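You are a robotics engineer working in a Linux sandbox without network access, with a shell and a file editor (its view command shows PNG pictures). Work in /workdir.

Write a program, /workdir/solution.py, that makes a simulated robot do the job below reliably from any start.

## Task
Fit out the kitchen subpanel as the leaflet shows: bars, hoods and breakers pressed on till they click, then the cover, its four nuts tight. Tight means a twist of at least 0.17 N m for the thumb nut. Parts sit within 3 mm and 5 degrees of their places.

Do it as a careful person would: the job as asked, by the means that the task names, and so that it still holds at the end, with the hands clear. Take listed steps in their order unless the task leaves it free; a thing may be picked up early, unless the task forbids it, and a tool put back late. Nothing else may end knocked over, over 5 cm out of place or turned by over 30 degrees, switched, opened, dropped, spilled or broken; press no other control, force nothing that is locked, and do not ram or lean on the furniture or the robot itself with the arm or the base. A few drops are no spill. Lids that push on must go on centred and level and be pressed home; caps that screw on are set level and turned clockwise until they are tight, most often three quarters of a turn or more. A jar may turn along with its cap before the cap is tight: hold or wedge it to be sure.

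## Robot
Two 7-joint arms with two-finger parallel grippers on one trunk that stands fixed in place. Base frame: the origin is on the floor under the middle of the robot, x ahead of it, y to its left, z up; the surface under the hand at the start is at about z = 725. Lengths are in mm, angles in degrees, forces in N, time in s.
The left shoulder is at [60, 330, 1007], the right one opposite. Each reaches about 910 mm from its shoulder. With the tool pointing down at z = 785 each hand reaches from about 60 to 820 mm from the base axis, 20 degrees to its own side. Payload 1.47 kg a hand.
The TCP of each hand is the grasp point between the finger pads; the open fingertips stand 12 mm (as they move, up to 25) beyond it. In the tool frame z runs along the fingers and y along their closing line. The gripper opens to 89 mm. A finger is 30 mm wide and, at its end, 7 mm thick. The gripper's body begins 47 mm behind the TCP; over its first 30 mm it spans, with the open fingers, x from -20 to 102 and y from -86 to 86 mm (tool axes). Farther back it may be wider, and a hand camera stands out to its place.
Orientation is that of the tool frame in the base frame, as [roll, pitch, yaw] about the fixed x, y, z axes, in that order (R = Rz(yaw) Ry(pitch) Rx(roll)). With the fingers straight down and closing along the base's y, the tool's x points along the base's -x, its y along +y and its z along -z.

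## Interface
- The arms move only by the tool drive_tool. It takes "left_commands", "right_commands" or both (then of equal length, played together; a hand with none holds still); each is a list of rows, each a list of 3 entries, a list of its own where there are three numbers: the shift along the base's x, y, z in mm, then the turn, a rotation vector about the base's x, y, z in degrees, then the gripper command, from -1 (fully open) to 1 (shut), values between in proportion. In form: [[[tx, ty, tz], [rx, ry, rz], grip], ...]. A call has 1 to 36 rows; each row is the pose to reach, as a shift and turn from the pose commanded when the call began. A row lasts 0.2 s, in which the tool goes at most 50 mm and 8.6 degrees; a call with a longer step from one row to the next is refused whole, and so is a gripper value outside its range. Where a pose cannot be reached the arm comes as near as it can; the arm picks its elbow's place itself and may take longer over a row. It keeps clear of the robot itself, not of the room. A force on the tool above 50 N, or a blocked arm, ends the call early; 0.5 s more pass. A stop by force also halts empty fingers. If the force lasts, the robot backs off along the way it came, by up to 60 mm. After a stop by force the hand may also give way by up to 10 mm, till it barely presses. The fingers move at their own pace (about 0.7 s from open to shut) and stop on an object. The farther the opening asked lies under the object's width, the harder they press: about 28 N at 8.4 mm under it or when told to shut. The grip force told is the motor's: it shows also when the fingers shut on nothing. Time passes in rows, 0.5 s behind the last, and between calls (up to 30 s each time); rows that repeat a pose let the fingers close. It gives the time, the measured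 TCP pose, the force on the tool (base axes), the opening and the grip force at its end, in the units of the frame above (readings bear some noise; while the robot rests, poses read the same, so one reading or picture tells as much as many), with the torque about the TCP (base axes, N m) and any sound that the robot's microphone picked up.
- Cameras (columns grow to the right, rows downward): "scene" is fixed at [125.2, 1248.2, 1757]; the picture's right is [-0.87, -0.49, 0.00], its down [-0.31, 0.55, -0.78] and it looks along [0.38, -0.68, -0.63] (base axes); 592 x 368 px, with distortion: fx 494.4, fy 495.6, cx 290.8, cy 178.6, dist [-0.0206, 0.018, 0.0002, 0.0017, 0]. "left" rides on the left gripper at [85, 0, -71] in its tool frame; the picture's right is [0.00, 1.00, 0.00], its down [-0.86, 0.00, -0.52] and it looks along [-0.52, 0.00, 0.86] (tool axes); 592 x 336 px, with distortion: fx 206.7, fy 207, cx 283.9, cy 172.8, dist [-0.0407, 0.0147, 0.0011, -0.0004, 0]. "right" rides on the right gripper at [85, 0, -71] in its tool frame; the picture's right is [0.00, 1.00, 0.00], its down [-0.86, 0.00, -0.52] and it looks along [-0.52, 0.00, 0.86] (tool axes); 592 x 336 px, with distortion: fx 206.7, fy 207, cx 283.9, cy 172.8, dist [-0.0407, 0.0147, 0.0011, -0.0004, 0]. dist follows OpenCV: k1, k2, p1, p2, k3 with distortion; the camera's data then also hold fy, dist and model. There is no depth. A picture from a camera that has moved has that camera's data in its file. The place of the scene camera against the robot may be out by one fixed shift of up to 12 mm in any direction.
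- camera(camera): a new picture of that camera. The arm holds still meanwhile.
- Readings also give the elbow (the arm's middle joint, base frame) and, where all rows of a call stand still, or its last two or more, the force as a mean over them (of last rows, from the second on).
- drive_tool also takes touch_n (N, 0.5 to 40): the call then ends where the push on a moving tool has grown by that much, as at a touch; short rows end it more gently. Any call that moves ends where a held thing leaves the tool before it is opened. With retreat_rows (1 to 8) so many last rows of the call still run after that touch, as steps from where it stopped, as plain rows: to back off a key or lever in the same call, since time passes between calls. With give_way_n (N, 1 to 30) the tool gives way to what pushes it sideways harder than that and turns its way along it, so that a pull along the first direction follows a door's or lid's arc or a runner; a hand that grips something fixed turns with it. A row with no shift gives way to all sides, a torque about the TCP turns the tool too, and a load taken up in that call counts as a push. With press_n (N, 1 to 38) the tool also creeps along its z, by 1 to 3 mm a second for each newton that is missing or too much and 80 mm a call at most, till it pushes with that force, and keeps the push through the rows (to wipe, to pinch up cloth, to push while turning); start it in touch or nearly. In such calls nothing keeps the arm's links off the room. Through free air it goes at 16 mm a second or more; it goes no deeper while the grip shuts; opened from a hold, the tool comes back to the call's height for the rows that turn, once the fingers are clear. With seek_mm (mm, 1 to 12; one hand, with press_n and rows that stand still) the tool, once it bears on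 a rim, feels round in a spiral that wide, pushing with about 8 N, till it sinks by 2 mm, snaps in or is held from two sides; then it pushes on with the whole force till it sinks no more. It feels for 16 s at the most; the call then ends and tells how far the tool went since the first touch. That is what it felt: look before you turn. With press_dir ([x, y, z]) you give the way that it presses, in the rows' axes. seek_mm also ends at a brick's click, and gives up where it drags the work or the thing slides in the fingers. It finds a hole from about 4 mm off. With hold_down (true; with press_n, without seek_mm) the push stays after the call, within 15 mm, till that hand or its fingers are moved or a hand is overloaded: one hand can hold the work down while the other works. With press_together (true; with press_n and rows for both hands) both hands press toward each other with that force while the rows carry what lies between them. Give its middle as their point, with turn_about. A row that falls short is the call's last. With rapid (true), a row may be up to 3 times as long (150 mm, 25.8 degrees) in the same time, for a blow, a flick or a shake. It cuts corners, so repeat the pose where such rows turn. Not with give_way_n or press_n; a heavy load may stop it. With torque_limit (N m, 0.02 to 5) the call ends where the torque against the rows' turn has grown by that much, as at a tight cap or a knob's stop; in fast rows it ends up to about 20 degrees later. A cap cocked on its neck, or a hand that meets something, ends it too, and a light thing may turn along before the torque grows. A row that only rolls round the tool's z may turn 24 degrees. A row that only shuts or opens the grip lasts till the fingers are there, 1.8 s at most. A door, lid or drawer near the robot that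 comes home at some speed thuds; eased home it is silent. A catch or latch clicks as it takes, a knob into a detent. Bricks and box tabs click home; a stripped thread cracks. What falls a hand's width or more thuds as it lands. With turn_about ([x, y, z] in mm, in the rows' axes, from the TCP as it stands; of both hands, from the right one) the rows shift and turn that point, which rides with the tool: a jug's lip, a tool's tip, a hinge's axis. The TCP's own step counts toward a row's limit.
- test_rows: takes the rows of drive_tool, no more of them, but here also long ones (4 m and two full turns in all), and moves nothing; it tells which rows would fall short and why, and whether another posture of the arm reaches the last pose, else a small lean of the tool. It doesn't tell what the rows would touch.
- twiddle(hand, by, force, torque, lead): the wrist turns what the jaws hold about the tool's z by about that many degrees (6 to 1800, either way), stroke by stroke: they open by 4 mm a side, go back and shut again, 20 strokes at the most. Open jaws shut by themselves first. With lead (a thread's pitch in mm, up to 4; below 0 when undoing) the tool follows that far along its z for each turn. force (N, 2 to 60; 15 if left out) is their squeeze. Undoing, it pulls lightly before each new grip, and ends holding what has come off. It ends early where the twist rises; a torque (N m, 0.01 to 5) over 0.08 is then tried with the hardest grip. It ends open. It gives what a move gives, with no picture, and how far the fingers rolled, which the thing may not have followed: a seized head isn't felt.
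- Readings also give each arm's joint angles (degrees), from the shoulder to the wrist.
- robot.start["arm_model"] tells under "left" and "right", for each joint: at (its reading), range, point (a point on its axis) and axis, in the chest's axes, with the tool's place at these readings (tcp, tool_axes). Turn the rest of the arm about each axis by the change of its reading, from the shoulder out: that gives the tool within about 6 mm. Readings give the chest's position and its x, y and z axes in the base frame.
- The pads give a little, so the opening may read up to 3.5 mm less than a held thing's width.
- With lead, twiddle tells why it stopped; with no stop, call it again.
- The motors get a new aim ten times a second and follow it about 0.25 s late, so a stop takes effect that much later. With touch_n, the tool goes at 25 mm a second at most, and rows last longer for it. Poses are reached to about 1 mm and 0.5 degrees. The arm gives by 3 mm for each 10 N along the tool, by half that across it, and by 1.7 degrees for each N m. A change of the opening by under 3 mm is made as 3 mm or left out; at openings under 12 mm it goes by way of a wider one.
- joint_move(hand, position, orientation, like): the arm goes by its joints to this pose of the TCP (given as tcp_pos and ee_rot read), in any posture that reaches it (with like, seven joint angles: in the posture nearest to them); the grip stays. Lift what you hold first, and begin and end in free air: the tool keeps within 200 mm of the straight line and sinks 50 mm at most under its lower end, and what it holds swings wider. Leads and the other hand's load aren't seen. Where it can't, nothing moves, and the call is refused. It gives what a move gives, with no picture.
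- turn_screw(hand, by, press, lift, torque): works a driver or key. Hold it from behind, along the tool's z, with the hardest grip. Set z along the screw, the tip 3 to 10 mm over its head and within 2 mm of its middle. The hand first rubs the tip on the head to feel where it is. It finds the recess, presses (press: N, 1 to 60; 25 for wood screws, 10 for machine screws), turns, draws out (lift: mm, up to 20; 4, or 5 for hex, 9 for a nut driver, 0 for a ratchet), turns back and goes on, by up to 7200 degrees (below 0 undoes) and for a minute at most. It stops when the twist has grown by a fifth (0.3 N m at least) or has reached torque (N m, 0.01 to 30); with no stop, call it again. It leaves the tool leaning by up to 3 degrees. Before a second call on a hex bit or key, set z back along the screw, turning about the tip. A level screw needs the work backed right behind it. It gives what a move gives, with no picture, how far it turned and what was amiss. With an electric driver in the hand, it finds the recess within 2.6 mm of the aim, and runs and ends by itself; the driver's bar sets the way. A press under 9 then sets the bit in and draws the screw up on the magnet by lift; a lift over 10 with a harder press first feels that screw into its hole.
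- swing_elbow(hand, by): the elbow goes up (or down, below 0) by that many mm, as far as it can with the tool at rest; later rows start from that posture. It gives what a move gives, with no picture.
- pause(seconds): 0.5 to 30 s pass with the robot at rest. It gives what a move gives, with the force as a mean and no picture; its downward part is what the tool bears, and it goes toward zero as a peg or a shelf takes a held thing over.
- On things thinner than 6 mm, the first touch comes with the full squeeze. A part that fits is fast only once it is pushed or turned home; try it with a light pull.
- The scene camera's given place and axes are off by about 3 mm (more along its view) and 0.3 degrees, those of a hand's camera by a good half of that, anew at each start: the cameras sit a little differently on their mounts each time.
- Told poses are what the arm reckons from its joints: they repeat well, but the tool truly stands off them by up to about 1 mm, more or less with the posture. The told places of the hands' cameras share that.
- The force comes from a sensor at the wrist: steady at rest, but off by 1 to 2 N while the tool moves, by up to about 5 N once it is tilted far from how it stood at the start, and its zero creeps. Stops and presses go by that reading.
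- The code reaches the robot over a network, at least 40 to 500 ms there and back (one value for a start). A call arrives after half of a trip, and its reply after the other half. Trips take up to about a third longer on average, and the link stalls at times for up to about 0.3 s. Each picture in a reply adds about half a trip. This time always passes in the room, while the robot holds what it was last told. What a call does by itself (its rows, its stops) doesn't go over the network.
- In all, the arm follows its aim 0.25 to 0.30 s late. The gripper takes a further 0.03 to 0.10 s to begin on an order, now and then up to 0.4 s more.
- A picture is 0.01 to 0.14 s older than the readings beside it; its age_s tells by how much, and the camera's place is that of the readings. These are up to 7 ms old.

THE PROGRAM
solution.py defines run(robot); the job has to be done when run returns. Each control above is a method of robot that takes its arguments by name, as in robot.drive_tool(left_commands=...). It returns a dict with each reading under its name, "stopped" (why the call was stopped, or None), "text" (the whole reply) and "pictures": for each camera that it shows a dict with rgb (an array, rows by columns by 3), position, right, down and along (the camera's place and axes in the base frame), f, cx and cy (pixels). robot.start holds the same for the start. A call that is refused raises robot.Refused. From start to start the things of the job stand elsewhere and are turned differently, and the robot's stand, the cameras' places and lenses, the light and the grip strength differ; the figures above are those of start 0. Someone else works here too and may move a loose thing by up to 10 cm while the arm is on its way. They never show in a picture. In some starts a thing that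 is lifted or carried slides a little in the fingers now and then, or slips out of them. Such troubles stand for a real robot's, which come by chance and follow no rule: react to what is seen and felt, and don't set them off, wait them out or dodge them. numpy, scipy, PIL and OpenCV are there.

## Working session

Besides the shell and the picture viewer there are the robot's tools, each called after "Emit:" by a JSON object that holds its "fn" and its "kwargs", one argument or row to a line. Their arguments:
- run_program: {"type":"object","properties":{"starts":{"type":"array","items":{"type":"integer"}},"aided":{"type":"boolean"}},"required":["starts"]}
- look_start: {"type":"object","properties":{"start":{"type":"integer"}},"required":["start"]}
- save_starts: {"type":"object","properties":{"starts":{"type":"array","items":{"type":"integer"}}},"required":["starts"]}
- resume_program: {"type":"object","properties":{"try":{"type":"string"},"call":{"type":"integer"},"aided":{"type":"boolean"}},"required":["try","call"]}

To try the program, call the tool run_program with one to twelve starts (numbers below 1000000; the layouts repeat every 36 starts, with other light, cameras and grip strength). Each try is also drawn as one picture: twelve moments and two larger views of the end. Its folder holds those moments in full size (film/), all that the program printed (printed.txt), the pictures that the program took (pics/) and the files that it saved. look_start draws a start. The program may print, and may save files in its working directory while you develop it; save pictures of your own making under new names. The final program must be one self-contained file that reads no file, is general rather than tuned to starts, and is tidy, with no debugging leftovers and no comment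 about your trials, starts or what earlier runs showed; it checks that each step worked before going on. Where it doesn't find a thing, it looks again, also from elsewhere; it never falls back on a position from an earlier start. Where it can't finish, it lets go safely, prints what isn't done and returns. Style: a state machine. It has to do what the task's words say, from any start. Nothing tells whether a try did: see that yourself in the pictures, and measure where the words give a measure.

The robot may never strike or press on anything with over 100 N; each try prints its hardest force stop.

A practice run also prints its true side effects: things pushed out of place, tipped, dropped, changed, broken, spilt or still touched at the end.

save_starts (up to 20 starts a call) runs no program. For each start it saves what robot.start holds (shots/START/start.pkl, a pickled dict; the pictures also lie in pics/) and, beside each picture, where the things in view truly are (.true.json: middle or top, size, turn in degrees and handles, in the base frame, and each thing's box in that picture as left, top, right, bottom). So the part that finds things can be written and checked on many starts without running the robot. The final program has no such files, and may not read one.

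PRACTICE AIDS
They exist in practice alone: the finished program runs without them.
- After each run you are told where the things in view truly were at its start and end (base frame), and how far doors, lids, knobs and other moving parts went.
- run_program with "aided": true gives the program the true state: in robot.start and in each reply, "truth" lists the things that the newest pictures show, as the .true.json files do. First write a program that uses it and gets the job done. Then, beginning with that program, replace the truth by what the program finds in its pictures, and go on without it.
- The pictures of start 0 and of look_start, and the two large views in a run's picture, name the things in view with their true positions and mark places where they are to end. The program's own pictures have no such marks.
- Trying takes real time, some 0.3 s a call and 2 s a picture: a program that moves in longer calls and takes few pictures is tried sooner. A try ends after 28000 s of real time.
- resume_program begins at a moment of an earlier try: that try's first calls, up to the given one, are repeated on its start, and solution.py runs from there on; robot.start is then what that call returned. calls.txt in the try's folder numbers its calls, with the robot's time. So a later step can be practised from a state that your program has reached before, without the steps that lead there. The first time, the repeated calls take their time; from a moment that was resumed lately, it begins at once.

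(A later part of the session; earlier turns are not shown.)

```bash
cd /workdir && cat src/p5.py
```

```text
# ---------------------------------------------------------------- planning

EASY_REACH = 697
DROP = 11.5


@dataclass
class Plan:
    """A hand takes a thing by a grasp and brings it to a goal, perhaps by way of the other hand."""
    cost: float
    thing: Thing
    hand: Hand
    pose: np.ndarray
    grasp: Grasp
    goal: np.ndarray
    seat: tuple = None
    site: np.ndarray = None
    second: Grasp = None

    def tool_poses(self):
        """The poses that each hand has to reach."""
        if self.site is None:
            return {self.hand: [self.pose @ self.grasp.pose, self.goal @ self.grasp.pose]}
        taking = self.site @ self.second.pose
        return {self.hand: [self.pose @ self.grasp.pose, self.site @ self.grasp.pose],
                self.hand.other: [backed(taking, 130), taking, self.goal @ self.second.pose]}


def crowding(tools, widths, obstacles):
    """A cost for the nearness of the open hand to the obstacles; infinite where it would touch them or the bench."""
    cost = np.full(len(tools), np.inf)
    for width in np.unique(widths):
        body = gripper(width, width + PLAY)
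        index = np.flatnonzero((widths == width) & (body.lowest(tools) > BENCH + 2))
        gap = body.gap(tools[index], obstacles, 15)
        cost[index] = np.where(gap > 1, 16 / (np.abs(gap) + 2) - 0.9, np.inf)
    return cost


class Planner:
    """Finds the easiest way to get a part to its seat, or else nearer to that."""

    SITES = frame(grid([-15, 0, 15], [-20, 0], [-30, 0, 30])[:, None], grid([520], [-220, -110, 0, 110], [870])).reshape(-1, 4, 4)

    def __init__(self, job):
        self.job, self.hands, self.panel = job, job.hands, job.panel

    def obstacles(self, thing):
        return boxes_of(other for other in self.job.things if other is not thing)

    def ratings(self, places, grasps, obstacles, lift=0.0):
        """Cost of holding a thing, as an array over the hands, its places and the grasps."""
        tools = places[:, None] @ np.array([grasp.pose for grasp in grasps])
        widths = np.broadcast_to([grasp.width for grasp in grasps], tools.shape[:2])
        cost = np.array([hand.strain(tools) for hand in self.hands]) + [grasp.cost for grasp in grasps]
        open_ones = np.isfinite(cost).any(0)
        near = crowding(tools[open_ones], widths[open_ones], obstacles)
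        if lift:
            near = np.minimum(near, 8 + crowding(raised(tools[open_ones], lift), widths[open_ones], obstacles))
        cost[:, open_ones] += near
        for hand, tool in self.job.failures:
            alike = (norm(tools[..., :3, 3] - tool[:3, 3], axis=-1) < 15) & ((tools * tool)[..., :3, :3].sum((-1, -2)) > 2.9)
            cost[self.hands.index(hand)] += 4 * alike
        return cost

    def picks(self, thing):
        """The best pick of a thing by each hand and grasp: its cost, and the thing's pose among its like turns."""
        places = thing.pose @ thing.shape.turns
        cost = self.ratings(places, thing.shape.grasps, self.obstacles(thing))
        return cost.min(1), places[cost.argmin(1)]

    def fittings(self, shape, seat):
        """The same for holding a part in its seat."""
        places = self.panel.pose @ shift(seat) @ shape.turns
        fits = np.array([grasp.fits for grasp in shape.grasps])
        grasps = [grasp for grasp in shape.grasps if grasp.fits]
        cost = np.full((2, len(places), len(fits)), np.inf)
        cost[..., fits] = self.ratings(places, grasps, boxes_of([self.panel, self.job.leaflet]), DROP * bool(shape.push))
        cost[..., fits] += [tilt_of(grasp.pose) / 10 for grasp in grasps]
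        return cost.min(1), places[cost.argmin(1)]

    def first_in_reach(self, plans):
        for plan in sorted(plans, key=lambda plan: plan.cost)[:10]:
            short = [(hand, tools) for hand, tools in plan.tool_poses().items() if not hand.can_reach(*tools)]
            if not short:
                return plan
        return None

    def fit(self, shape, seat):
        """A plan that fits one of the parts of this shape, or that prepares for it."""
        fit_cost, goals = self.fittings(shape, seat)
        things = [thing for thing in self.job.loose if thing.shape is shape and thing.pose is not None]
        picks, plans = {thing: self.picks(thing) for thing in things}, []
        for thing, (cost, poses) in picks.items():
            total = cost + fit_cost
            for h, k in cheapest(total, 5):
                plans.append(Plan(total[h, k], thing, self.hands[h], poses[h, k], shape.grasps[k], goals[h, k], seat))
        if 30 < shape.radius < 100 and min([plan.cost for plan in plans], default=np.inf) > fit_cost.min() + 8:
            for thing in sorted(things, key=lambda thing: picks[thing][0].min())[:2]:
                plans += self.hand_overs(thing, *picks[thing], fit_cost, goals, seat)
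        takers = [hand for hand, cost in zip(self.hands, fit_cost.min(1)) if cost < fit_cost.min() + 4]
        return self.first_in_reach(plans) or self.set_aside(things, takers, True) or self.make_room(things)

    def hand_overs(self, thing, pick_cost, poses, fit_cost, goals, seat):
        grasps, plans = thing.shape.grasps, []
        for h, giver in enumerate(self.hands):
            firsts = np.array([k for k, in cheapest(pick_cost[h], 80)], int)
            for j, in cheapest(fit_cost[1 - h], 24):
                second = grasps[j]
                for k, gap in list(zip(*self.compatible(grasps, firsts, second)))[:12]:
                    sites = self.sites(thing.shape, giver, grasps[k], second)
                    cost = giver.strain(sites @ grasps[k].pose) + giver.other.strain(sites @ second.pose)
                    cost += 2 * (self.panel.shape.bounds.at(self.panel.pose).hide(1e4 * Z, sites[:, :3, 3] * (X + Y) + BENCH * Z))
                    total = pick_cost[h, k] + fit_cost[1 - h, j] + cost.min() / 2 + 20 / gap
                    if np.isfinite(total):
                        plans.append(Plan(total, thing, giver, poses[h, k], grasps[k], goals[1 - h, j], seat,
                                          sites[cost.argmin()], second))
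        return plans

    @staticmethod
    def compatible(grasps, firsts, second):
        """Those of the first grasps that leave room for the second hand to come and the first to go, with their gaps."""
        taker = gripper(second.width, second.width + PLAY).at(second.pose)
        poses, gaps = np.array([grasp.pose for grasp in grasps]), np.full(len(grasps), np.inf)
        widths = np.array([grasp.width for grasp in grasps])
        for coming, going in ((0, 0), (30, 0), (0, 30)):
            for width in np.unique(widths[firsts]):
                index = firsts[widths[firsts] == width]
                tools = shift(coming * second.pose[:3, 2]) @ backed(poses[index], going)
                gaps[index] = np.minimum(gaps[index], gripper(width, width + PLAY).gap(tools, taker, 12))
            firsts = firsts[gaps[firsts] > 4]
        return firsts, gaps[firsts]

    def sites(self, shape, giver, first, second):
        """Poses of a part between the hands, with the two tools in a V."""
        own, other = first.pose[:3, 2], second.pose[:3, 2]
        up, left = -unit(own + other + 1e-3), unit(other - own + 1e-3) * giver.side
        return self.SITES @ inverse(from_axes(unit(np.cross(left, up)), up, shape.middle))

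    def free_spots(self, thing):
        """Places on the bench with room for the thing, and a cost for each."""
        low, high = self.job.area
        radius = norm(np.sort(thing.shape.bounds.halves[0])[1:])
        spots = grid(*[np.arange(low[k] + radius + 10, high[k] - radius, 20) for k in (0, 1)], [BENCH + 5])
        post = Boxes(np.eye(4), (0, 0, 60))
        room = post.gap(shift(spots), self.obstacles(thing) + self.job.lane, radius + 60) - radius
        spots = spots[(room > 10) & ~self.job.taken(spots, radius)] * (X + Y)
        return spots, 60 / (post.gap(shift(spots + BENCH * Z), self.obstacles(thing), radius + 60) - radius + 1) - 1

    def set_aside(self, things, takers, improve=False, held_by=None):
        """A plan that puts one of the things down elsewhere, as well placed as can be for a hand that fits it."""
        plans = []
        for thing in things:
            shape = thing.shape
            spots, spot_cost = self.free_spots(thing)
            spot_cost += norm(spots - thing.middle * (X + Y), axis=1) / 300
            rests = (spin(np.arange(0, 360, 30))[:, None] @ shape.rests).reshape(-1, 4, 4)
            places = shift(spots)[:, None] @ rests
            cost = spot_cost[:, None] + self.prospect(shape, places, takers)
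            if improve:
                cost += 30 * (cost - spot_cost[:, None] > self.prospect(shape, thing.pose, takers) - 0.5)
            if held_by:
                picks = [(0, held_by, thing.pose, held_by.grasp)]
            else:
                pick_cost, poses = self.picks(thing)
                picks = [(pick_cost[h, k], self.hands[h], poses[h, k], shape.grasps[k]) for h, k in cheapest(pick_cost, 60)]
            obstacles = self.obstacles(thing)
            for first, hand, pose, grasp in picks:
                body = gripper(grasp.width, grasp.width + PLAY)
                usable = (body.lowest(rests @ grasp.pose) > BENCH + (-4 if held_by else 2)) & (tilt_of(rests @ grasp.pose) < 62)
                goals = places[:, usable]
                total = cost[:, usable] + hand.strain(goals @ grasp.pose) + first
                best = tuple(np.array(cheapest(total, 12), int).reshape(-1, 2).T)
                total = total[best] + crowding(raised(goals[best] @ grasp.pose, 6), np.full(len(best[0]), grasp.width), obstacles)
                plans += [Plan(total[k], thing, hand, pose, grasp, goals[best][k]) for k, in cheapest(total, 1 + 4 * bool(held_by))]
        return self.first_in_reach(plans)

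    def prospect(self, shape, poses, takers):
        """A rough cost of fitting a part that lies in these poses: lying down, it goes by the other hand."""
        middles, upright = poses[..., :2, :3] @ shape.middle + poses[..., :2, 3], poses[..., 2, 2]
        passed = (upright < 0.9) & (shape.radius > 30)
        distance = np.min([np.where(passed, norm(middles - hand.other.shoulder[:2], axis=-1),
                                    norm(middles - hand.shoulder[:2], axis=-1)) for hand in takers], 0)
        height = poses[..., 2, :3] @ shape.middle + poses[..., 2, 3] - BENCH
        return np.maximum(distance - 600, 0) / 12 + (1 - upright) * (3 if shape.radius > 30 else 12) + height / 15

    def make_room(self, things):
        """A plan that takes away a neighbour of things that no hand gets at."""
        neighbours = [other for other in self.job.loose if other not in things and other.pose is not None
                      and other.shape.radius < 100 and other.shape.boxes.gap(other.pose, boxes_of(things), 60)[0] < 50]
        self.job.lane += boxes_of(things).grown(50)
        return self.set_aside(neighbours, self.hands)

    def shortfall(self, seats, moves):
        """How far the worst of the seats is out of easy reach after each move of the enclosure."""
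        points = apply(self.panel.pose, seats)[:, :2] + moves[:, None, :2]
        return np.min([norm(points - hand.shoulder[:2], axis=2) for hand in self.hands], 0).max(1) - EASY_REACH

    def swept(self, move):
        return sum((ENCLOSURE.bounds.at(shift(move * part) @ self.panel.pose) for part in (0.15, 0.4, 0.7, 1)), Boxes())

    def pull(self, seats, later):
        """The best move of the enclosure that brings the seats into reach, and the things in its way."""
        moves = grid(np.arange(-170, 1, 10), steps(80, 10), [0])
        corners = ENCLOSURE.bounds.at(self.panel.pose).corners()[0, :, :2] + moves[:, None, :2]
        moves = moves[(corners.min(1) > self.job.area[0] - 10).all(1) & (corners.max(1) < self.job.area[1] + 10).all(1)]
        cost = norm(moves, axis=1) + 20 * np.maximum(self.shortfall(seats, moves), 0)
        rest = self.shortfall(later, moves)
        cost += np.where(rest > 0, 30 + rest, 0)
        others, blocks = [thing for thing in self.job.things if thing is not self.panel and thing.pose is not None], []
        for thing in others:
            poses = shift(moves * np.linspace(0, 1, 6)[:, None, None]) @ self.panel.pose
            gaps = ENCLOSURE.bounds.gap(poses, boxes_of([thing])).reshape(6, -1)
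            blocks.append(gaps.min(0) < np.minimum(gaps[0] - 1, 6))
            cost += blocks[-1] * (50 if thing.shape.radius < 100 else 300)
        best = cost.argmin()
        return moves[best], [thing for thing, block in zip(others, blocks) if block[best] and thing.shape.radius < 100]

    def wall_grip(self, move):
        """A plan that holds the enclosure by a long wall for that move."""
        grasps = [Grasp(upright_tool((x, y, 47 + fingertip(3)), turn), 3.0, abs(x) / 30)
                  for x in steps(80, 20) for y in (-103.6, 103.6) for turn in (0, 180)]
        places = np.array([self.panel.pose, shift(move) @ self.panel.pose])
        cost = self.ratings(places, grasps, self.obstacles(self.panel)).sum(1)
        return self.first_in_reach([Plan(cost[h, k], self.panel, self.hands[h], places[0], grasps[k], places[1])
                                    for h, k in cheapest(cost, 6)])


def cheapest(costs, count):
    """Indices of the lowest finite costs."""
    order = np.argsort(costs, axis=None)[:count]
    return list(zip(*np.unravel_index(order[np.isfinite(costs.ravel()[order])], costs.shape)))
```

```bash
cd /workdir && cat src/p6.py; cat dev/build.py; cat dev/lib.py; cat dev/sim.py; ls dev; ls runs | tail -20
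```

```text
# ---------------------------------------------------------------- the job

VIEWPOINTS = [
    {"right": [(415, -330), (665, -330), (665, -80), (415, -80)],
     "left": [(415, 660), (665, 660), (665, 420), (665, 170), (415, 170), (415, 420)]},
    {"right": [(540, -420), (740, -200), (540, -200), (540, 40)], "left": [(540, 540), (740, 300), (540, 300)]},
]
TAKEN = (3, 0.3, 0.5, 0.2, 0.3, 0.2), grid(steps(5, 1), [0], [0], [0], [0], [0])
CARRIED = (0.6, 0.3, 4, 0.2, 1.5, 0.2), grid([0], [0], np.arange(-3, 13), [0], steps(9, 1.5), [0])
SEATED = 5
TWIST = 0.28
MOST_SETBACKS = 6
MOST_PLANS = 25


class Job:
    """The state machine: each state is a method that does its step and returns the next state."""

    def __init__(self, robot):
        self.refusal = robot.Refused
        readings = dict(robot.start)
        self.hands = [Hand(robot, name, readings) for name in HANDS]
        self.hands[0].other, self.hands[1].other = reversed(self.hands)
        self.panel, self.leaflet = Thing(ENCLOSURE), Thing(LEAFLET)
        self.loose = [Thing(shape) for step in STEPS for shape, _ in step]
        self.steps = [list(step) for step in STEPS]
        self.area = self.plan = None
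        self.lane, self.failures, self.blocked = Boxes(), [], []
        self.setbacks = self.plans = self.clicks = 0
        self.outdated = False

    def run(self):
        state = self.survey
        while state:
            state = self.step(state)

    def step(self, state):
        try:
            return state()
        except (Setback, self.refusal) as trouble:
            print(f"Setback in {state.__name__}: {trouble}")
            self.setbacks += 1
            if state in (self.give_up, self.finish):
                return None
            return self.recover if self.setbacks <= MOST_SETBACKS else self.give_up

    @property
    def things(self):
        return [self.panel, self.leaflet, *self.loose]

    @property
    def holder(self):
        return next((hand for hand in self.hands if hand.load), None)

    def taken(self, spots, radius):
        return (norm(spots[:, None, :2] - np.reshape(self.blocked, (-1, 2)), axis=2) < radius + 60).any(1)

    # ---- moving and looking

    def travel(self, hand, goal):
        obstacles = boxes_of([self.leaflet]) + hand.other.body.at(hand.other.pose)
        hand.follow(hand.route(hand.pose, goal, obstacles), 25 if hand.load else 40)
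        if hand.load and not hand.holds(hand.grasp.width):
            raise Setback(f"the {hand.load.shape.name} slipped out")

    def park(self, hand):
        if norm(hand.pose[:3, 3] - hand.home[:3, 3]) > 20:
            self.travel(hand, hand.home)
            if np.abs(hand.reading("joint angles")).take([0, 2]).max() > 100:
                hand.unwind()

    def hover(self, hand, tool):
        """Brings the hand over a pose, clear of everything on the bench."""
        self.park(hand.other)
        self.travel(hand, raised(tool, max(CARRY_HEIGHT - hand.body.lowest(tool), 0)))

    def descend(self, hand, tool):
        """Lines the hand up over a pose and lowers it; gives the height left where something was in the way."""
        lined_up = raised(tool, max(hand.pose[2, 3] - tool[2, 3] - 3, 0))
        touched = hand.feel(lined_up, tool)
        return hand.pose[2, 3] - tool[2, 3] if touched else 0.0

    def rise(self, hand):
        height = CARRY_HEIGHT - hand.body.lowest(hand.pose)
        if height > 1:
            hand.move(raised(hand.pose, height))

    def relocate(self, thing, view):
        """Refines the pose of a thing on the bench; tells whether the view shows it about where it was."""
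        others = [other for other in self.things if other is not thing]
        tries = level_moves(5, 1, steps(2, 1) * np.degrees(1.5 / thing.shape.radius))
        pose, met = align(thing.shape, thing.pose, [view], boxes_of(others, "cores"), LYING, tries=tries)
        gain, seen, _ = Matcher([view], boxes_of(others)).score(thing.shape, pose[None], [view])[:, 0]
        if met < 0.3 or gain < 0:
            return False
        thing.pose = thing.shape.settled(pose)
        return True

    def check_grasp(self, hand, view, freedom=CARRIED):
        """Measures how the load sits in the fingers: off their middle when just taken, or slid down when carried."""
        part, tool = hand.load, hand.pose
        pose, met = align(part.shape, part.pose, [view], Boxes(), freedom[0], tool[:3, :3], freedom[1])
        if met < 0.25:
            raise Setback(f"the {part.shape.name} doesn't sit in the fingers as it should")
        hand.hold(part, replace(hand.grasp, pose=inverse(pose) @ tool))

    def check_panel(self, view):
        if not self.relocate(self.panel, view):
            raise Setback("the enclosure is not where it was")

    # ---- states

    def survey(self):
        """Looks over the bench with both hands, and again from elsewhere while anything is missing."""
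        views, self.outdated = [], False
        for hand in self.hands:
            hand.unwind()
        for viewpoints in VIEWPOINTS:
            for hand in self.hands[::-1]:
                self.park(hand.other)
                hand.aim_fingers(FULLY_OPEN)
                shots = []
                for x, y in viewpoints[hand.name]:
                    self.travel(hand, upright_tool((x, y, 945), 0, 31))
                    shots.append(hand.shoot())
                if hand.wood is None:
                    hand.offset = np.median([OpenFingers.camera_offset(picture, tool) for picture, tool, _ in shots], 0)
                    hand.wood = np.median([np.log(rgb[0] / rgb[2]) for rgb in (hand.view(*shot).bench + 5 for shot in shots)])
                views += [hand.view(*shot) for shot in shots]
            for thing in self.things:
                thing.pose = None
            detect(self.things, [], views)
            missing = [thing.shape.name for thing in self.things if thing.pose is None]
            if not missing:
                break
        if self.panel.pose is None or self.leaflet.pose is None:
            raise Setback("not found: " + ", ".join(missing))
        if self.area is None:
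            corners = boxes_of([self.panel, *self.loose]).corners().reshape(-1, 3)[:, :2]
            self.area = np.array([corners.min(0), corners.max(0)])
        self.blocked = []
        return self.choose

    def choose(self):
        """Plans the next move: a part toward its seat, or the enclosure into reach."""
        if not self.steps:
            return self.finish
        if self.outdated:
            return self.survey
        for hand in self.hands:
            self.park(hand)
        self.plans += 1
        if self.plans > MOST_PLANS:
            return self.give_up
        planner, step, stay = Planner(self), self.steps[0], np.zeros((1, 3))
        later = [seat for step in self.steps for _, seat in step]
        seats = later if step[0][0] is COVER else [seat for _, seat in step]
        self.lane = planner.swept(planner.pull(later, later)[0])
        self.plan = None
        if planner.shortfall(seats, stay)[0] > 8:
            move, in_the_way = planner.pull(seats, later)
            self.lane += planner.swept(move)
            if move.any():
                self.plan = planner.set_aside(in_the_way, self.hands) or planner.wall_grip(move)
        for shape, seat in step:
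            self.plan = self.plan or planner.fit(shape, seat)
        if not self.plan:
            raise Setback(f"no way to go on with the {step[0][0].name}")
        return self.pick

    def pick(self):
        plan = self.plan
        hand, thing, width = plan.hand, plan.thing, plan.grasp.width
        thing.pose = plan.pose
        if plan.seat:
            plan.goal = inverse(self.panel.pose) @ plan.goal
        if plan.seat and thing.shape is COVER:
            hand.aim_fingers(width + PLAY)
            self.hover(hand, self.panel.pose @ plan.goal @ plan.grasp.pose)
            self.check_panel(hand.look())
        hand.aim_fingers(width + PLAY)
        self.hover(hand, thing.pose @ plan.grasp.pose)
        if not self.relocate(thing, hand.look()):
            raise Setback(f"the {thing.shape.name} is not where it was")
        if norm(thing.middle - apply(plan.pose, thing.shape.middle)) > 4:
            return self.choose
        tool = thing.pose @ plan.grasp.pose
        self.failures.append((hand, tool))
        if self.descend(hand, tool) > 3:
            raise Setback(f"something is in the way at the {thing.shape.name}")
        hand.set_fingers(0)
        if not hand.holds(width):
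            hand.set_fingers(width + PLAY)
            raise Setback(f"the fingers missed the {thing.shape.name}")
        self.failures.pop()
        hand.hold(thing, replace(plan.grasp, pose=inverse(thing.pose) @ hand.pose))
        if thing is self.panel:
            return self.pull
        self.check_grasp(hand, hand.look(), TAKEN)
        return self.put_down if not plan.seat else self.insert if plan.site is None else self.hand_over

    def pull(self):
        hand = self.holder
        goal = shift((self.plan.goal - self.plan.pose)[:3, 3]) @ hand.pose
        hand.feel(goal, force=30)
        hand.stay(4, give_way_n=1)
        hand.let_go()
        self.rise(hand)
        self.check_panel(hand.look())
        return self.choose

    def hand_over(self):
        plan, giver = self.plan, self.holder
        taker, part, width = giver.other, giver.load, plan.second.width
        self.travel(giver, plan.site @ giver.grasp.pose)
        self.check_grasp(giver, giver.look())
        taker.aim_fingers(width + PLAY)
        self.travel(taker, backed(part.pose @ plan.second.pose, 130))
        taker.move(backed(part.pose @ plan.second.pose, 60))
        try:
            tries = grid(steps(3, 1), steps(3, 1), steps(3, 1), [0], [0], [0])
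            pose, met = align(part.shape, part.pose, [taker.look()], Boxes(), (2, 2, 2, 0.5, 1.5, 0.5), giver.pose[:3, :3], tries)
            if met < 0.25:
                raise Setback(f"the {part.shape.name} is not seen in the other hand")
            tool = pose @ plan.second.pose
            if taker.feel(backed(tool, 52), tool):
                raise Setback("the hands touched")
            taker.set_fingers(0)
            if not taker.holds(width):
                raise Setback(f"the fingers missed the {part.shape.name}")
        except Setback:
            taker.set_fingers(width + PLAY)
            taker.move(backed(taker.pose, 70))
            raise
        giver.let_go()
        taker.hold(part, plan.second)
        self.check_grasp(taker, taker.look(), TAKEN)
        giver.move(backed(giver.pose, 110))
        return self.insert

    def put_down(self):
        hand = self.holder
        part, goal = hand.load, self.plan.goal
        self.hover(hand, goal @ hand.grasp.pose)
        if not self.outdated:
            self.check_grasp(hand, hand.look())
        if self.descend(hand, raised(goal @ hand.grasp.pose, -8)) > 18:
            self.blocked.append(part.middle[:2])
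            raise Setback(f"something lies where the {part.shape.name} was to go")
        hand.let_go()
        part.pose = part.shape.settled(part.pose)
        self.rise(hand)
        return self.choose

    def insert(self):
        """Lowers the held part into its seat, feeling round for it where it catches."""
        hand, goal = self.holder, self.plan.goal
        part = hand.load
        heights = np.arange(4, 90, 2)
        near = part.shape.boxes.gap(raised(goal, heights), self.panel.shape.boxes, 4) < 3.5
        entry = heights[near].max(initial=4) + 4
        crowded = gripper(hand.grasp.width).gap(goal @ hand.grasp.pose, self.panel.shape.boxes)[0] < 0.5
        end = DROP * crowded

        def tool(height):
            return raised(self.panel.pose @ goal @ hand.grasp.pose, height)

        def height():
            return (inverse(self.panel.pose) @ part.pose)[2, 3] - goal[2, 3]

        def sight():
            view = hand.look()
            self.check_grasp(hand, view)
            if part.shape is not COVER:
                self.check_panel(view)

        self.hover(hand, tool(0))
        self.clicks = hand.clicks + 1
        sight()
        if self.descend(hand, tool(entry)):
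            raise Setback(f"something is in the way of the {part.shape.name}")
        for _ in range(3):
            sight()
            self.descend(hand, tool(end or -2.5))
            if height() > end + SEATED:
                hand.bear(6)
            if height() > end + SEATED and not crowded:
                hand.bear(10, seek_mm=4)
            if height() < end + SEATED:
                return self.screw if part.shape is NUT else self.lay if part.shape is COVER else self.push if crowded else self.press
            hand.move(raised(hand.pose, entry - height()))
        raise Setback(f"the {part.shape.name} doesn't go into its seat")

    def press(self):
        hand = self.holder
        hand.press(38, self.clicks)
        return self.push if hand.clicks < self.clicks else self.leave

    def push(self):
        """Presses the part home with the fingertips."""
        hand = self.holder
        part, (top, opening) = hand.load, hand.load.shape.push
        seat = self.panel.pose @ self.plan.goal
        side = 180 * (hand.grasp.pose[0, 0] < 0)
        tool = seat @ upright_tool((0, 0, top + fingertip(opening)), side)
        hand.let_go(10)
        hand.move(raised(hand.pose, 25))
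        hand.aim_fingers(opening)
        hand.move(raised(tool, 25))
        hand.feel(raised(tool, -3))
        hand.press(47, self.clicks)
        if hand.clicks < self.clicks:
            raise Setback(f"the {part.shape.name} doesn't click")
        return self.leave

    def lay(self):
        return self.leave

    def screw(self):
        hand = self.holder
        stud = apply(self.panel.pose, self.plan.seat)
        hand.let_go()
        tool = upright_tool(np.append(stud[:2], hand.pose[2, 3]), heading(hand.pose[:3, 0]))
        hand.move(tool)
        for _ in range(3):
            reply = hand.call("twiddle", hand=hand.name, by=1800, lead=1.0, torque=TWIST)
            if reply["stopped"]:
                break
        hand.aim_fingers(hand.reading("opening"))
        return self.leave

    def leave(self):
        plan = self.plan
        hand = plan.hand if plan.site is None else plan.hand.other
        if hand.load:
            hand.let_go()
        self.rise(hand)
        self.loose.remove(plan.thing)
        self.panel.shape = self.panel.shape.joined(plan.thing.shape, plan.seat)
        self.steps[0].remove((plan.thing.shape, plan.seat))
        self.steps = [step for step in self.steps if step]
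        self.setbacks = self.plans = 0
        return self.choose

    def recover(self):
        """Withdraws the hands and puts down what they hold, so that the bench can be surveyed again."""
        self.outdated = True
        for hand in self.hands:
            if hand.load and (hand.load is self.panel or not hand.holds(hand.grasp.width)):
                hand.let_go()
            self.rise(hand)
        hand = self.holder
        if not hand:
            return self.survey
        self.park(hand.other)
        self.plan = Planner(self).set_aside([hand.load], self.hands, held_by=hand)
        if not self.plan:
            raise Setback(f"no place to put the {hand.load.shape.name} down")
        return self.put_down

    def give_up(self):
        print("Not done:", ", ".join(shape.name for step in self.steps for shape, _ in step))
        hand = self.holder
        if hand:
            hand.feel(raised(hand.pose, BENCH - 3 - hand.body.lowest(hand.pose)))
            hand.let_go()
        return self.finish

    def finish(self):
        for hand in self.hands:
            self.park(hand)
        if not self.steps:
            print("The subpanel is fitted out.")
        return None


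def run(robot):
    Job(robot).run()
import sys
src=''.join(open(f'/workdir/src/p{k}.py').read() for k in range(1,7))
a=dict(x.split('=',1) for x in sys.argv[1:])
if 'final' not in a:
    src+=open('/workdir/dev/tail.py').read()+f"RESUME = {a.get('resume')!r}\nSTOP = lambda job: {a.get('stop','()')}\n"
if 'script' in a: src+=open(a['script']).read()
open(a.get('out','/workdir/solution.py'),'w').write(src)
import sys,glob,pickle,time
exec(''.join(open(f'/workdir/src/p{k}.py').read() for k in range(1,7))+open('/workdir/dev/tail.py').read())
class R:
    Refused=KeyError
    start={'chest position':[0,0,1007.],'left_tcp_pos':[400,580,940],'right_tcp_pos':[400,-500,940],'left_ee_rot':[180,0,0],'right_ee_rot':[180,0,0],'left_opening':50,'right_opening':50}
    def test_rows(s,**k): return {}
Job.park=lambda s,h:None
def state(run,n):
    job,name=load(sorted(glob.glob(f'/workdir/runs/{run}/j{n:04d}_*.pkl'))[0],R()); job.hands[0].readings.update(R.start); return job
def shot(run,n):
    d=load(f'/workdir/runs/{run}/s{n:04d}.pkl',R()); h=Hand(R(),d['hand'],R.start); h.offset,h.wood=d['offset'],d['wood']; d['view']=h.view(*d['shot']); d['tool']=d['shot'][1]; return d
def gam(v): return (255*(np.clip(v.rgb,0,255)[...,::-1]/255)**.7).astype(np.uint8)
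def crop(v,c,n=70,z=3,im=None):
    return cv2.resize(cv2.getRectSubPix(gam(v),(n,n),tuple(map(float,v.project(np.array(c,float))))),None,fx=z,fy=z,interpolation=cv2.INTER_CUBIC)
"""Offline dry run of the planner on detected layouts: moves are taken as done."""
import sys,pickle,time
exec(''.join(open(f'/workdir/src/p{k}.py').read() for k in range(1,7))+open('/workdir/dev/tail.py').read())
class R:
    Refused=KeyError
    start={'chest position':[0,0,1007.],'left_tcp_pos':[400,580,940],'right_tcp_pos':[400,-500,940],'left_ee_rot':[180,0,0],'right_ee_rot':[180,0,0],'left_opening':50,'right_opening':50}
    def test_rows(s,**k): return {}
def layout(s,job):
    for t,(n,P) in zip(job.things,pickle.load(open(f'/tmp/det{s}.pkl','rb'))): t.pose=P
V='-v' in sys.argv
if __name__=='__main__':
  for s in [int(a) for a in sys.argv[1:] if a.isdigit()]:
    job=Job(R()); layout(s,job); t0=time.time(); out=[]
    c=boxes_of([job.panel,*job.loose]).corners().reshape(-1,3)[:,:2]; job.area=np.array([c.min(0),c.max(0)])
    while job.steps:
        try: st=job.choose()
        except Setback as e: out.append(f'FAIL {e}'); break
        if st!=job.pick: out.append('GIVEUP'); break
        p=job.plan
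        if V: print(describe(p))
        n=p.thing.shape.name; n=''.join(w[0] for w in n.split()).upper()
        if p.seat:
            out.append(f"{n}{'' if p.site is None else '>'}{p.hand.name[0]}{p.cost:.0f}")
            job.loose.remove(p.thing); job.panel.shape=job.panel.shape.joined(p.thing.shape,p.seat); job.steps[0].remove((p.thing.shape,p.seat)); job.steps=[x for x in job.steps if x]; job.plans=0
        else:
            out.append(f"[{n.lower()}{p.hand.name[0]}{p.cost:.0f}{(p.goal-p.pose)[:2,3].round() if p.thing is job.panel else ''}]"); p.thing.pose=p.goal
    print(s,f'{time.time()-t0:.0f}s',' '.join(out),flush=True)
alldet.sh
arm32.py
base.py
build.py
col.py
e1.py
e2.py
e3.py
ed.py
errs.py
ev.sh
fing.py
fing2.py
fitdims.py
geo.py
ik.py
kin.py
lg.sh
lib.py
sheet.py
sim.py
tail.py
tdet.py
truth.py
x1.py
x2.py
x3.py
x4.py
x5.py
xc.py
y1.py
010_start1
010_start10
010_start11
010_start2
010_start3
010_start4
010_start5
010_start6
010_start7
010_start8
010_start9
011_start32
012_start0
013_start0
013_start7
014_start0
015_start0
015_start13
015_start16
015_start7
```

```bash
cd /workdir && cat dev/tail.py; cat dev/lg.sh dev/ev.sh dev/alldet.sh dev/tdet.py dev/ed.py; ls shots | head -50 | tr '\n' ' '; ls runs/015_start7 | head -20; ls /tmp/det*
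```

```text
# ================= development only
import pickle, sys, os, time, traceback
np.set_printoptions(precision=1, suppress=True, linewidth=200)
LOG = None
def log(*a):
    print(*a, file=LOG or sys.stdout, flush=True)
class Proxy:
    def __init__(s, robot, n=0): s._r, s.n, s.start, s.Refused, s.last = robot, n, robot.start, robot.Refused, robot.start
    def __getattr__(s, name):
        def f(**kw):
            s.n += 1
            try: r = getattr(s._r, name)(**kw)
            except s.Refused as e: log(s.n, 'REFUSED', name, e); raise
            if name == 'test_rows':
                if 'every row' not in r['text']: log(s.n, 'test', r['text'][:260].replace('\n', ' | '))
                return r
            s.last = r
            if name == 'camera': return r
            h = kw.get('hand') or ('left' if 'left_commands' in kw else 'right'); rows = kw.get(h + '_commands', [])
            opt = {k: v for k, v in kw.items() if not k.endswith('commands') and k not in ('hand', 'press_dir', 'like', 'position', 'orientation')}
            extra = [l for l in r['text'].split('\n') if not l.startswith(('left', 'right', 'chest', 't:'))]
            log(f"{s.n} t{r['t']:.0f} {h[0]} {name[:5]}{len(rows)}", opt or '', np.array(r[h + '_tcp_pos']), 'F', np.array(r[h + '_contact_force']), 'T', r[h + '_ft_torque'], 'o', r[h + '_opening'], 'q', [int(q) for q in r[h + '_joint angles']], ' | '.join(extra))
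            return r
        return f
def _named(): return {k: v for k, v in globals().items() if isinstance(v, (type, Shape)) and (isinstance(v, Shape) or v.__module__ == Job.__module__)}
def dump(obj, path):
    ids = {id(v): k for k, v in _named().items()}
    class P(pickle.Pickler):
        def persistent_id(s, o): return 'ROBOT' if isinstance(o, Proxy) else 'REF' if isinstance(o, type) and o.__name__ == 'Refused' else ids.get(id(o))
    with open(path, 'wb') as f: P(f).dump(obj)
def load(path, robot=None):
    class U(pickle.Unpickler):
        def persistent_load(s, k): return robot if k == 'ROBOT' else getattr(robot, 'Refused', KeyError) if k == 'REF' else globals()[k]
    return U(open(path, 'rb')).load()
_align = align; STATE = {'n': 0, 'quiet': False, 'job': None}
TRUE = {'enclosure': 'subpanel enclosure', 'cover': 'panel cover', 'hood': 'lug hood', 'nut': 'thumb nut'}
def overlay(view, model, pose, blockers, Zm=2):
    im = cv2.resize((255 * (np.clip(view.rgb, 0, 255)[..., ::-1] / 255) ** .7).astype(np.uint8), None, fx=Zm, fy=Zm, interpolation=cv2.INTER_CUBIC)
    P = apply(pose, model.edges[0]); P = P[view.shows(P)]
    if len(P): P = P[~(blockers + view.hands + model.cores.at(pose)).hide(view.eye, P)]
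    for q in view.project(P): cv2.circle(im, tuple(np.round((q * Zm + (Zm - 1) / 2) * 16).astype(int)), 10, (0, 255, 0), -1, cv2.LINE_AA, 4)
    return im
def align(model, pose, views, blockers, spread, axes=np.eye(3), tries=None):
    new, met = _align(model, pose, views, blockers, spread, axes, tries)
    job = STATE['job']
    if job and tries is not None and isinstance(model, Shape):
        robot = job.hands[0].robot; STATE['n'] += 1; c = apply(new, model.middle)
        th = [t for t in robot.last.get('truth') or [] if t['name'] == TRUE.get(model.name, model.name)]
        e = min([c - t['centre'] for t in th], key=norm) if th else ''
        name = f"a{robot.n:04d}_{model.name.split()[0]}"
        log('   align', name, f'met {met:.2f}', 'moved', (c - apply(pose, model.middle)) @ axes, turn_of(new @ inverse(pose)) @ axes, 'err', e if len(e) == 0 or model.name == 'enclosure' else e @ axes, f'yaw {heading(new[:3, 0]):.2f}', (lambda t: (t['yaw'], t['tilt']))(min(th, key=lambda t: norm(c - t['centre']))) if th else '')
        cv2.imwrite(name + '.jpg', overlay(views[0], model, new, blockers))
    return new, met
_shoot = Hand.shoot
def shoot(self):
    r = _shoot(self)
    if STATE['job']: dump(dict(shot=r, hand=self.name, offset=self.offset, wood=self.wood, truth=self.robot.last.get('truth'), things=[(t.shape.name, t.pose) for t in STATE['job'].things], steps=STATE['job'].steps), f's{self.robot.n:04d}.pkl')
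    return r
Hand.shoot = shoot
def describe(p):
    d = lambda T: f"{T[:3, 3]} tilt {tilt_of(T):.0f}"
    s = f"PLAN {p.thing.shape.name} {p.hand.name} cost {p.cost:.1f} w{p.grasp.width:.0f} at {d(p.pose @ p.grasp.pose)} up {p.pose[2, :3]} -> "
    if p.site is not None: s += f"HO {p.site[:3, 3]} g2 {p.second.pose[:3, 3]} "
    return s + f"{p.seat} {d(p.goal @ (p.second or p.grasp).pose)} up {p.goal[2, :3]}"
def run(robot):
    global LOG
    LOG = open('log.txt', 'w'); robot = Proxy(robot)
    if RESUME:
        robot.n = int(RESUME.split('j')[-1][:4]); job, name = load(RESUME, robot); state = getattr(job, name)
        job.hands[0].readings.update({k: v for k, v in robot.start.items()})
    else:
        job = Job(robot); state = job.survey
    STATE['job'] = job; t0 = time.time()
    import io, contextlib
    if 'experiment' in globals(): state = experiment(job, state)
    while state:
        if state.__name__ in STOP(job): break
        for k in ('pictures', 'truth', 'arm_model'): job.hands[0].readings.pop(k, None)
        job.panel.shape.__dict__.pop('skin', None) if job.panel.shape is not ENCLOSURE and False else None
        dump((job, state.__name__), f'j{robot.n:04d}_{state.__name__}.pkl')
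        log(f'== {robot.n} {state.__name__} real {time.time() - t0:.0f} cpu {time.process_time():.0f}')
        out = io.StringIO()
        try:
            with contextlib.redirect_stdout(out): nxt = job.step(state)
        except Exception:
            log(traceback.format_exc()); print(traceback.format_exc()[-700:]); break
        if out.getvalue(): log('!!', out.getvalue().strip()); print(robot.n, out.getvalue().strip()[:150])
        if state == job.choose and nxt == job.pick: log(describe(job.plan))
        if state == job.survey: log([(t.shape.name[:8], None if t.pose is None else t.middle.round().tolist()) for t in job.things], [h.offset for h in job.hands])
        state = nxt
    print('left:', sum(map(len, job.steps)), 't', robot.last.get('t'), 'real', round(time.time() - t0))
# usage: lg.sh run from to : compact log between call numbers
awk -v a=$2 -v b=$3 '{n=($1=="==")?$2:$1; if(n ~ /^[0-9]+$/) cur=n; if(cur>=a && cur<=b) print}' /workdir/runs/$1/log.txt | sed -E 's/ +/ /g; s/\[ /[/g; s/ T \[[^]]*\]//; s/ real [0-9]+ cpu [0-9]+//; s/\. /. /g' | if [ -z "$4" ]; then sed -E 's/ q \[[^]]*\]//'; else cat; fi | sed -E "s/stopped in row ([0-9]+) .(left|right) hand.: the force on the tool changed.*/TOUCH\1/; s/the (left|right) tool went since the first touch/went/; s/.press_n.: /P/; s/.touch_n.: /T/; s/, .give_way_n.: / G/; s/, .seek_mm.: / S/; s/stopped in row [0-9]+ .(left|right) hand./STOP/" | cut -c1-${5:-240}
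bash /workdir/dev/lg.sh $1 $2 $3 | grep -v -E 'joint0|== [0-9]+ (choose|leave|recover|press)' | awk '/== [0-9]+ survey/{s=1; print} /^\[\(/{s=0; next} !s' | grep -v -E ' drive([0-9]+) \[[^]]*\] F \[[^]]*\] o [0-9.]+ $' | grep -v -E '\{P[0-9.]+ G1\} .* o [0-9.]+ $' | sed -E 's/; the commanded pose is now the measured one//; s/ F \[[^]]*\]//; s/\{T4.0\}/T/' | cut -c1-${4:-200}
rm -f /tmp/errs.txt; export OMP_NUM_THREADS=1 OPENBLAS_NUM_THREADS=1; (python3 dev/tdet.py 0 1 2 3 4 5 > /tmp/a.txt 2>&1 &  python3 dev/tdet.py 6 7 8 9 10 11 > /tmp/b.txt 2>&1; wait); cat /tmp/a.txt /tmp/b.txt | sed -E 's/\| (sin|hoo|nut|dou) [0-9.]+\/[0-9]+\/[0-9]+ ?//g'
import sys,pickle,time,json
exec(open('/workdir/src/p1.py').read()+open('/workdir/src/p2.py').read()+open('/workdir/src/p3.py').read())
np.set_printoptions(precision=1,suppress=True,linewidth=170)
def toolpose(r,h):
    T=shift(r[h+'_tcp_pos']); T[:3,:3]=Rotation.from_euler('xyz',r[h+'_ee_rot'],degrees=True).as_matrix(); return T
def mkview(p,wood=None,off=np.zeros(3)):
    r=p['read']; H=sum((gripper(r[h+'_opening']).at(toolpose(r,h)) for h in HANDS),Boxes())
    own=toolpose(r,p['cam']); eye=np.array(p['position'])
    keep=(np.abs((inverse(H.poses)@np.append(eye,1))[:,:3])-H.halves).max(1)>12
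    return View(p,own[:3,:3]@off,Boxes(H.poses[keep],H.halves[keep]),wood)
def draw(view,things,Zm=2):
    im=cv2.resize((255*(np.clip(view.rgb,0,255)[...,::-1]/255)**.7).astype(np.uint8),None,fx=Zm,fy=Zm,interpolation=cv2.INTER_CUBIC)
    B=boxes_of(things,'cores')+view.hands
    for t in things:
        if t.pose is None: continue
        P=apply(t.pose,t.shape.edges[0]); P=P[view.shows(P)]
        if not len(P): continue
        P=P[~B.hide(view.eye,P)]
        for q in view.project(P): cv2.circle(im,tuple(np.round((q*Zm+(Zm-1)/2)*16).astype(int)),10,(0,255,0),-1,cv2.LINE_AA,4)
    return im
def offsets(S): return {h:np.median([OpenFingers.camera_offset(p,toolpose(p['read'],h)) for p in S if p['cam']==h],0) for h in HANDS}
NAMES={'subpanel enclosure':ENCLOSURE,'panel cover':COVER,'neutral bar':NEUTRAL_BAR,'ground bar':GROUND_BAR,'lug hood':HOOD,'double breaker':DOUBLE,'ground fault breaker':GROUND_FAULT,'single breaker':SINGLE,'thumb nut':NUT}
if __name__=='__main__':
  for s in map(int,sys.argv[1:]):
    S=pickle.load(open(f'/workdir/runs/010_start{s}/shots.pkl','rb'))[:10]
    t0=time.time(); off=offsets(S); V=[mkview(p,None,off[p['cam']]) for p in S]
    things=[Thing(ENCLOSURE),Thing(LEAFLET)]+[Thing(sh) for st in STEPS for sh,_ in st]
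    detect(things,[],V); t1=time.time()
    th=list({(t['name'],tuple(t['centre'])):t for p in S for t in p['truth']}.values()); out=[]
    for t in things:
        if t.pose is None: out.append('MISSING '+t.shape.name); continue
        m=Matcher(V,boxes_of([o for o in things if o is not t])); vs=m.best_views(t.middle*[1,1,0]+[0,0,740])
        g,seen,whole=m.score(t.shape,t.pose[None],vs)[:,0]
        t.pose,sh=align(t.shape,t.pose,vs,boxes_of([o for o in things if o is not t],'cores'),[5,5,1,.5,.5,5])
        c=[x for x in th if NAMES.get(x['name']) is t.shape]
        if not c: out.append(f'{t.shape.name} {t.middle} {g/seen:.2f} {sh:.2f}'); continue
        x=min(c,key=lambda x:norm(x['centre']-t.middle)); e=(t.middle-x['centre'])*[1,1,t.shape is not ENCLOSURE]; open('/tmp/errs.txt','a').write(json.dumps([s,t.shape.name,*t.middle,*e])+'\n')
        out.append(f"{t.shape.name[:3]} {norm(e):.1f}{'!!!' if norm(e)>4 and t.shape is not NUT else ''}/{g/seen*10:.0f}/{sh*10:.0f}")
    print(s,f'{t1-t0:.1f}s',' | '.join(out))
    pickle.dump([(t.shape.name,t.pose) for t in things],open(f'/tmp/det{s}.pkl','wb'))
    cv2.imwrite(f'/workdir/v/det{s}.png',np.vstack([np.hstack([draw(V[k],things)[:,:] for k in row]) for row in ((6,2),(8,3))]))
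def sub(f,a,b):
    f=f'/workdir/src/p{f}.py' if isinstance(f,int) else f
    s=open(f).read(); assert s.count(a)==1,(f,a[:60],s.count(a)); open(f,'w').write(s.replace(a,b))
def cut(f,a,z,b):
    """replace from a up to (not including) z"""
    f=f'/workdir/src/p{f}.py' if isinstance(f,int) else f
    s=open(f).read(); assert s.count(a)==1,(f,a[:60],s.count(a)); i=s.index(a); j=s.index(z,i+1) if z else len(s); open(f,'w').write(s[:i]+b+s[j:])
0 1 10 11 12 13 14 15 16 17 18 19 2 20 21 22 23 24 25 26 27 28 29 3 30 31 32 33 34 35 4 5 6 7 8 9 a0028_neutral.jpg
a0031_neutral.jpg
a0033_neutral.jpg
a0036_neutral.jpg
a0040_neutral.jpg
a0044_enclosure.jpg
a0044_neutral.jpg
a0046_enclosure.jpg
a0046_neutral.jpg
a0058_ground.jpg
a0061_ground.jpg
a0063_ground.jpg
a0071_ground.jpg
a0074_ground.jpg
a0076_ground.jpg
a0079_ground.jpg
a0083_ground.jpg
a0087_enclosure.jpg
a0087_ground.jpg
a0089_enclosure.jpg
/tmp/det0.pkl
/tmp/det1.pkl
/tmp/det10.pkl
/tmp/det11.pkl
/tmp/det2.pkl
/tmp/det3.pkl
/tmp/det4.pkl
/tmp/det5.pkl
/tmp/det6.pkl
/tmp/det7.pkl
/tmp/det8.pkl
/tmp/det9.pkl
```

View /workdir/start0/pics/000_scene.png

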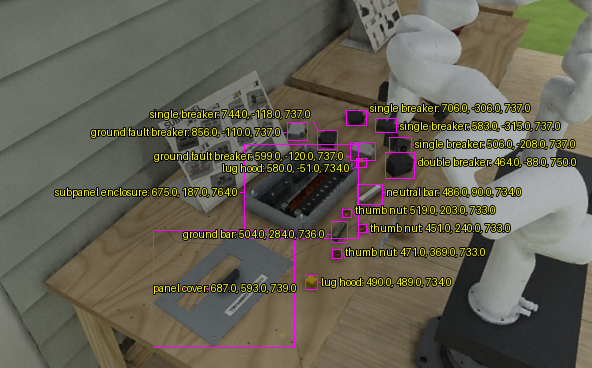

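```bash
cd /workdir && for r in runs/01[2-5]_*; do echo "$r: picks $(grep -c '== .* pick' $r/log.txt) slips $(grep -c 'left the tool' $r/log.txt) moved $(grep -c 'not where it was' $r/log.txt) last $(grep -oE ' t[0-9]+ ' $r/log.txt | tail -1)"; done; for r in runs/015_*; do echo $r; grep -B3 'left the tool' $r/log.txt | grep -v '^   align' | sed -E 's/ F .* o / o /; s/ q \[[^]]*\]//; s/ +/ /g' | cut -c1-130 | grep -v '^==' | head -40; done
```

```text
runs/012_start0: picks 0 slips 0 moved 0 last  t9 
runs/013_start0: picks 5 slips 0 moved 0 last  t369 
runs/013_start7: picks 4 slips 0 moved 0 last  t249 
runs/014_start0: picks 0 slips 0 moved 0 last  t314 
runs/015_start0: picks 30 slips 5 moved 0 last  t1281 
runs/015_start13: picks 4 slips 0 moved 0 last  t426 
runs/015_start16: picks 3 slips 0 moved 0 last  t393 
runs/015_start7: picks 25 slips 5 moved 0 last  t1839 
runs/015_start0
111 t193 l drive1 [538.4 535.6 753.2] o 22.7 
113 t195 l drive18 [573.2 476.5 853.4] o 0.0 stopped in row 9 (left hand): the held thing left the tool; the commanded pose is now
!! Setback in insert: the left hand fell short: stopped in row 9 (left hand): the held thing left the tool; the commanded pose is 
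--
320 t551 l drive1 [481.7 521.1 754.2] o 18.8 
322 t552 l drive7 [481.8 520.8 829.9] o 0.0 stopped in row 4 (left hand): the held thing left the tool; the commanded pose is now 
!! Setback in put_down: the left hand fell short: stopped in row 4 (left hand): the held thing left the tool; the commanded pose i
--
416 t708 l drive7 [482. 520.3 854.1] o 19.3 
418 t710 l drive23 {'touch_n': 4.0} [482.2 518.9 822.7] o 0.0 stopped in row 7 (left hand): the held thing left the tool; the comm
runs/015_start13
runs/015_start16
runs/015_start7
143 t275 r drive1 [ 474.6 -191.9 759.3] o 76.1 
145 t277 r drive29 [ 474.5 -192.1 851.2] o 9.1 stopped in row 5 (right hand): the held thing left the tool; the commanded pose is 
!! Setback in hand_over: the right hand fell short: stopped in row 5 (right hand): the held thing left the tool; the commanded pos
--
342 t661 l drive5 {'press_n': 30, 'give_way_n': 1} [633.2 283.6 807.7] o 55.9 heard: snap
343 t663 l drive2 {'press_n': 20.3, 'give_way_n': 1} [632.6 283.5 807.2] o 57.1 
344 t664 l drive2 {'press_n': 11.3, 'give_way_n': 1} [632.3 283.4 808.8] o 52.1 
345 t665 l drive4 {'press_n': 1.5, 'give_way_n': 1} [629.7 283.5 809. ] o 54.5 stopped in row 3 (left hand): the held thing left t
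--
417 t808 l drive1 [593.3 659. 755.1] o 13.9 
419 t810 l drive20 [594.5 648. 854.3] o 0.0 stopped in row 6 (left hand): the held thing left the tool; the commanded pose is now 
!! Setback in insert: the left hand fell short: stopped in row 6 (left hand): the held thing left the tool; the commanded pose is 
```

```bash
cd /workdir && grep -n -E '== .* (screw|lay)' runs/015_start7/log.txt | cut -c1-40; n=$(grep -E '== .* screw' runs/015_start7/log.txt | head -1 | awk '{print $2}'); bash dev/lg.sh 015_start7 $((n-32)) $((n+6)) "" 200
```

```text
603:== 533 lay real 1253 cpu 61
657:== 583 screw real 1344 cpu 67
683:== 602 screw real 1584 cpu 70
709:== 621 screw real 1871 cpu 73
767:== 675 screw real 2218 cpu 80
551 t1039 r drive6 [415. -330.6 945.7] F [0. -0.6 -0.1] o 88.3 
553 t1042 r drive8 [665.3 -329.9 944.4] F [-0.2 -0.2 -0.2] o 88.3 
555 t1044 r drive8 [665. -79.9 945.2] F [0. -0.4 -0.2] o 88.3 
557 t1047 r drive8 [415.1 -80.3 944.4] F [0.1 -0.1 0. ] o 88.3 
559 t1050 r drive12 [399.5 -500.6 940.5] F [-0.1 -0.2 -0.1] o 88.3 
560 t1052 l drive6 [415.2 660.4 944.6] F [1.3 -0.3 0.4] o 88.8 
562 t1054 l drive8 [665. 659.2 945. ] F [1.2 -0.3 0.3] o 88.8 
564 t1057 l drive7 [665. 420.2 945.4] F [1.3 -0.5 0.4] o 88.8 
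566 t1059 l drive8 [664.6 170. 944.1] F [1.1 -0.1 0.1] o 88.8 
568 t1062 l drive8 [414.6 170.8 945.6] F [1.3 -0.1 0.2] o 88.8 
570 t1064 l drive8 [415.5 419.4 945.2] F [1.1 -0.4 0.3] o 88.8 
[('enclosur', [647.0, 335.0, 772.0]), ('leaflet', [937.0, 338.0, 857.0]), ('nut', [395.0, 122.0, 733.0]), ('nut', [499.0, 382.0, 733.0]), ('nut', [441.0, 275.0, 733.0]), ('nut', [486.0, 148.0, 733.0])
== 571 choose
572 t1071 l drive6 [400. 579.7 940.4] F [0.4 -0.5 0.3] o 88.8 
PLAN nut left cost 7.1 w24 at [485.6 148.4 753.9] tilt 0 up [0. 0. 1.] -> (-143, -88, 67) [547.9 469.9 820.9] tilt 0 up [0. 0. 1.]
== 573 pick
574 t1075 l drive13 [486. 147.6 836.5] F [0.1 0.4 -0.2] o 36.0 
 align a0575_nut met 0.67 moved [0.2 -1.9 -0.4] [0. -0. 0.] err [-1.2 0.5 -0.4] yaw -23.59 (158.0, 0)
576 t1080 l drive18 {T4.0} [485.9 147.2 754. ] F [0.2 0.7 0.1] o 36.0 
577 t1081 l drive1 [486. 147.2 754.2] F [-0.1 0.5 0.4] o 24.7 
 align a0578_nut met 0.62 moved [0.1 -0.1 0.2] [-0. 0.1 0. ] err [-0.9 0.9 0.2] yaw -23.59 (158.0, 0)
== 578 insert
579 t1086 l drive21 [547. 471.2 854.4] F [0.4 0.2 -0.2] o 24.7 
 align a0580_nut met 0.63 moved [-0.4 -0.1 0.3] [-0. 1.5 0. ] err [-1. 0. 0.3] yaw 19.71 (-159.0, 0)
 align a0580_enclosure met 0.47 moved [-0.9 0.3 -0.6] [0. -0. 0.2] err [-0.5 0.9 6.9] yaw -85.09 (-85.0, 0)
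581 t1088 l drive4 {T4.0} [547.3 470. 839.3] F [0. 0.3 -0.4] o 24.7 
 align a0582_nut met 0.75 moved [-0.3 -0.2 0.9] [-0. 0.5 0. ] err [-1.9 0.1 1.3] yaw 19.71 (-159.0, 2)
 align a0582_enclosure met 0.51 moved [0. -0.2 -0.6] [0. -0. 0.2] err [-0.5 0.8 6.9] yaw -84.93 (-85.0, 0)
583 t1090 l drive5 {T4.0} [547.4 470. 825.6] F [0. 0.1 0.6] o 24.7 TOUCH5
== 583 screw
584 t1091 l drive1 [547.5 470.1 825.6] F [0.1 0.3 -0.1] o 36.0 
585 t1092 l drive2 [546.4 469.4 825.7] F [0.7 0.6 0.2] o 36.0 
586 t1157 l twidd0 {'by': 1800, 'lead': 1.0, 'torque': 0.28} [547.2 469.9 823.2] F [0.1 0.5 0.1] o 37.9 fingers rolled: 1060.0 | strokes: 7
587 t1217 l twidd0 {'by': 1800, 'lead': 1.0, 'torque': 0.28} [547.6 469.6 822.4] F [0.3 0.5 -0.2] o 37.7 fingers rolled: 940.0 | strokes: 6
588 t1250 l twidd0 {'by': 1800, 'lead': 1.0, 'torque': 0.28} [546.7 469.5 822.4] F [0.1 0.7 0.2] o 37.2 fingers rolled: 183.0 | strokes: 4 | stopped: the twist at the wrist rose to the torque asked fo
== 588 leave
589 t1252 l drive3 [546. 469.5 849.6] F [0.3 0.2 0. ] o 37.7 
== 589 choose
```

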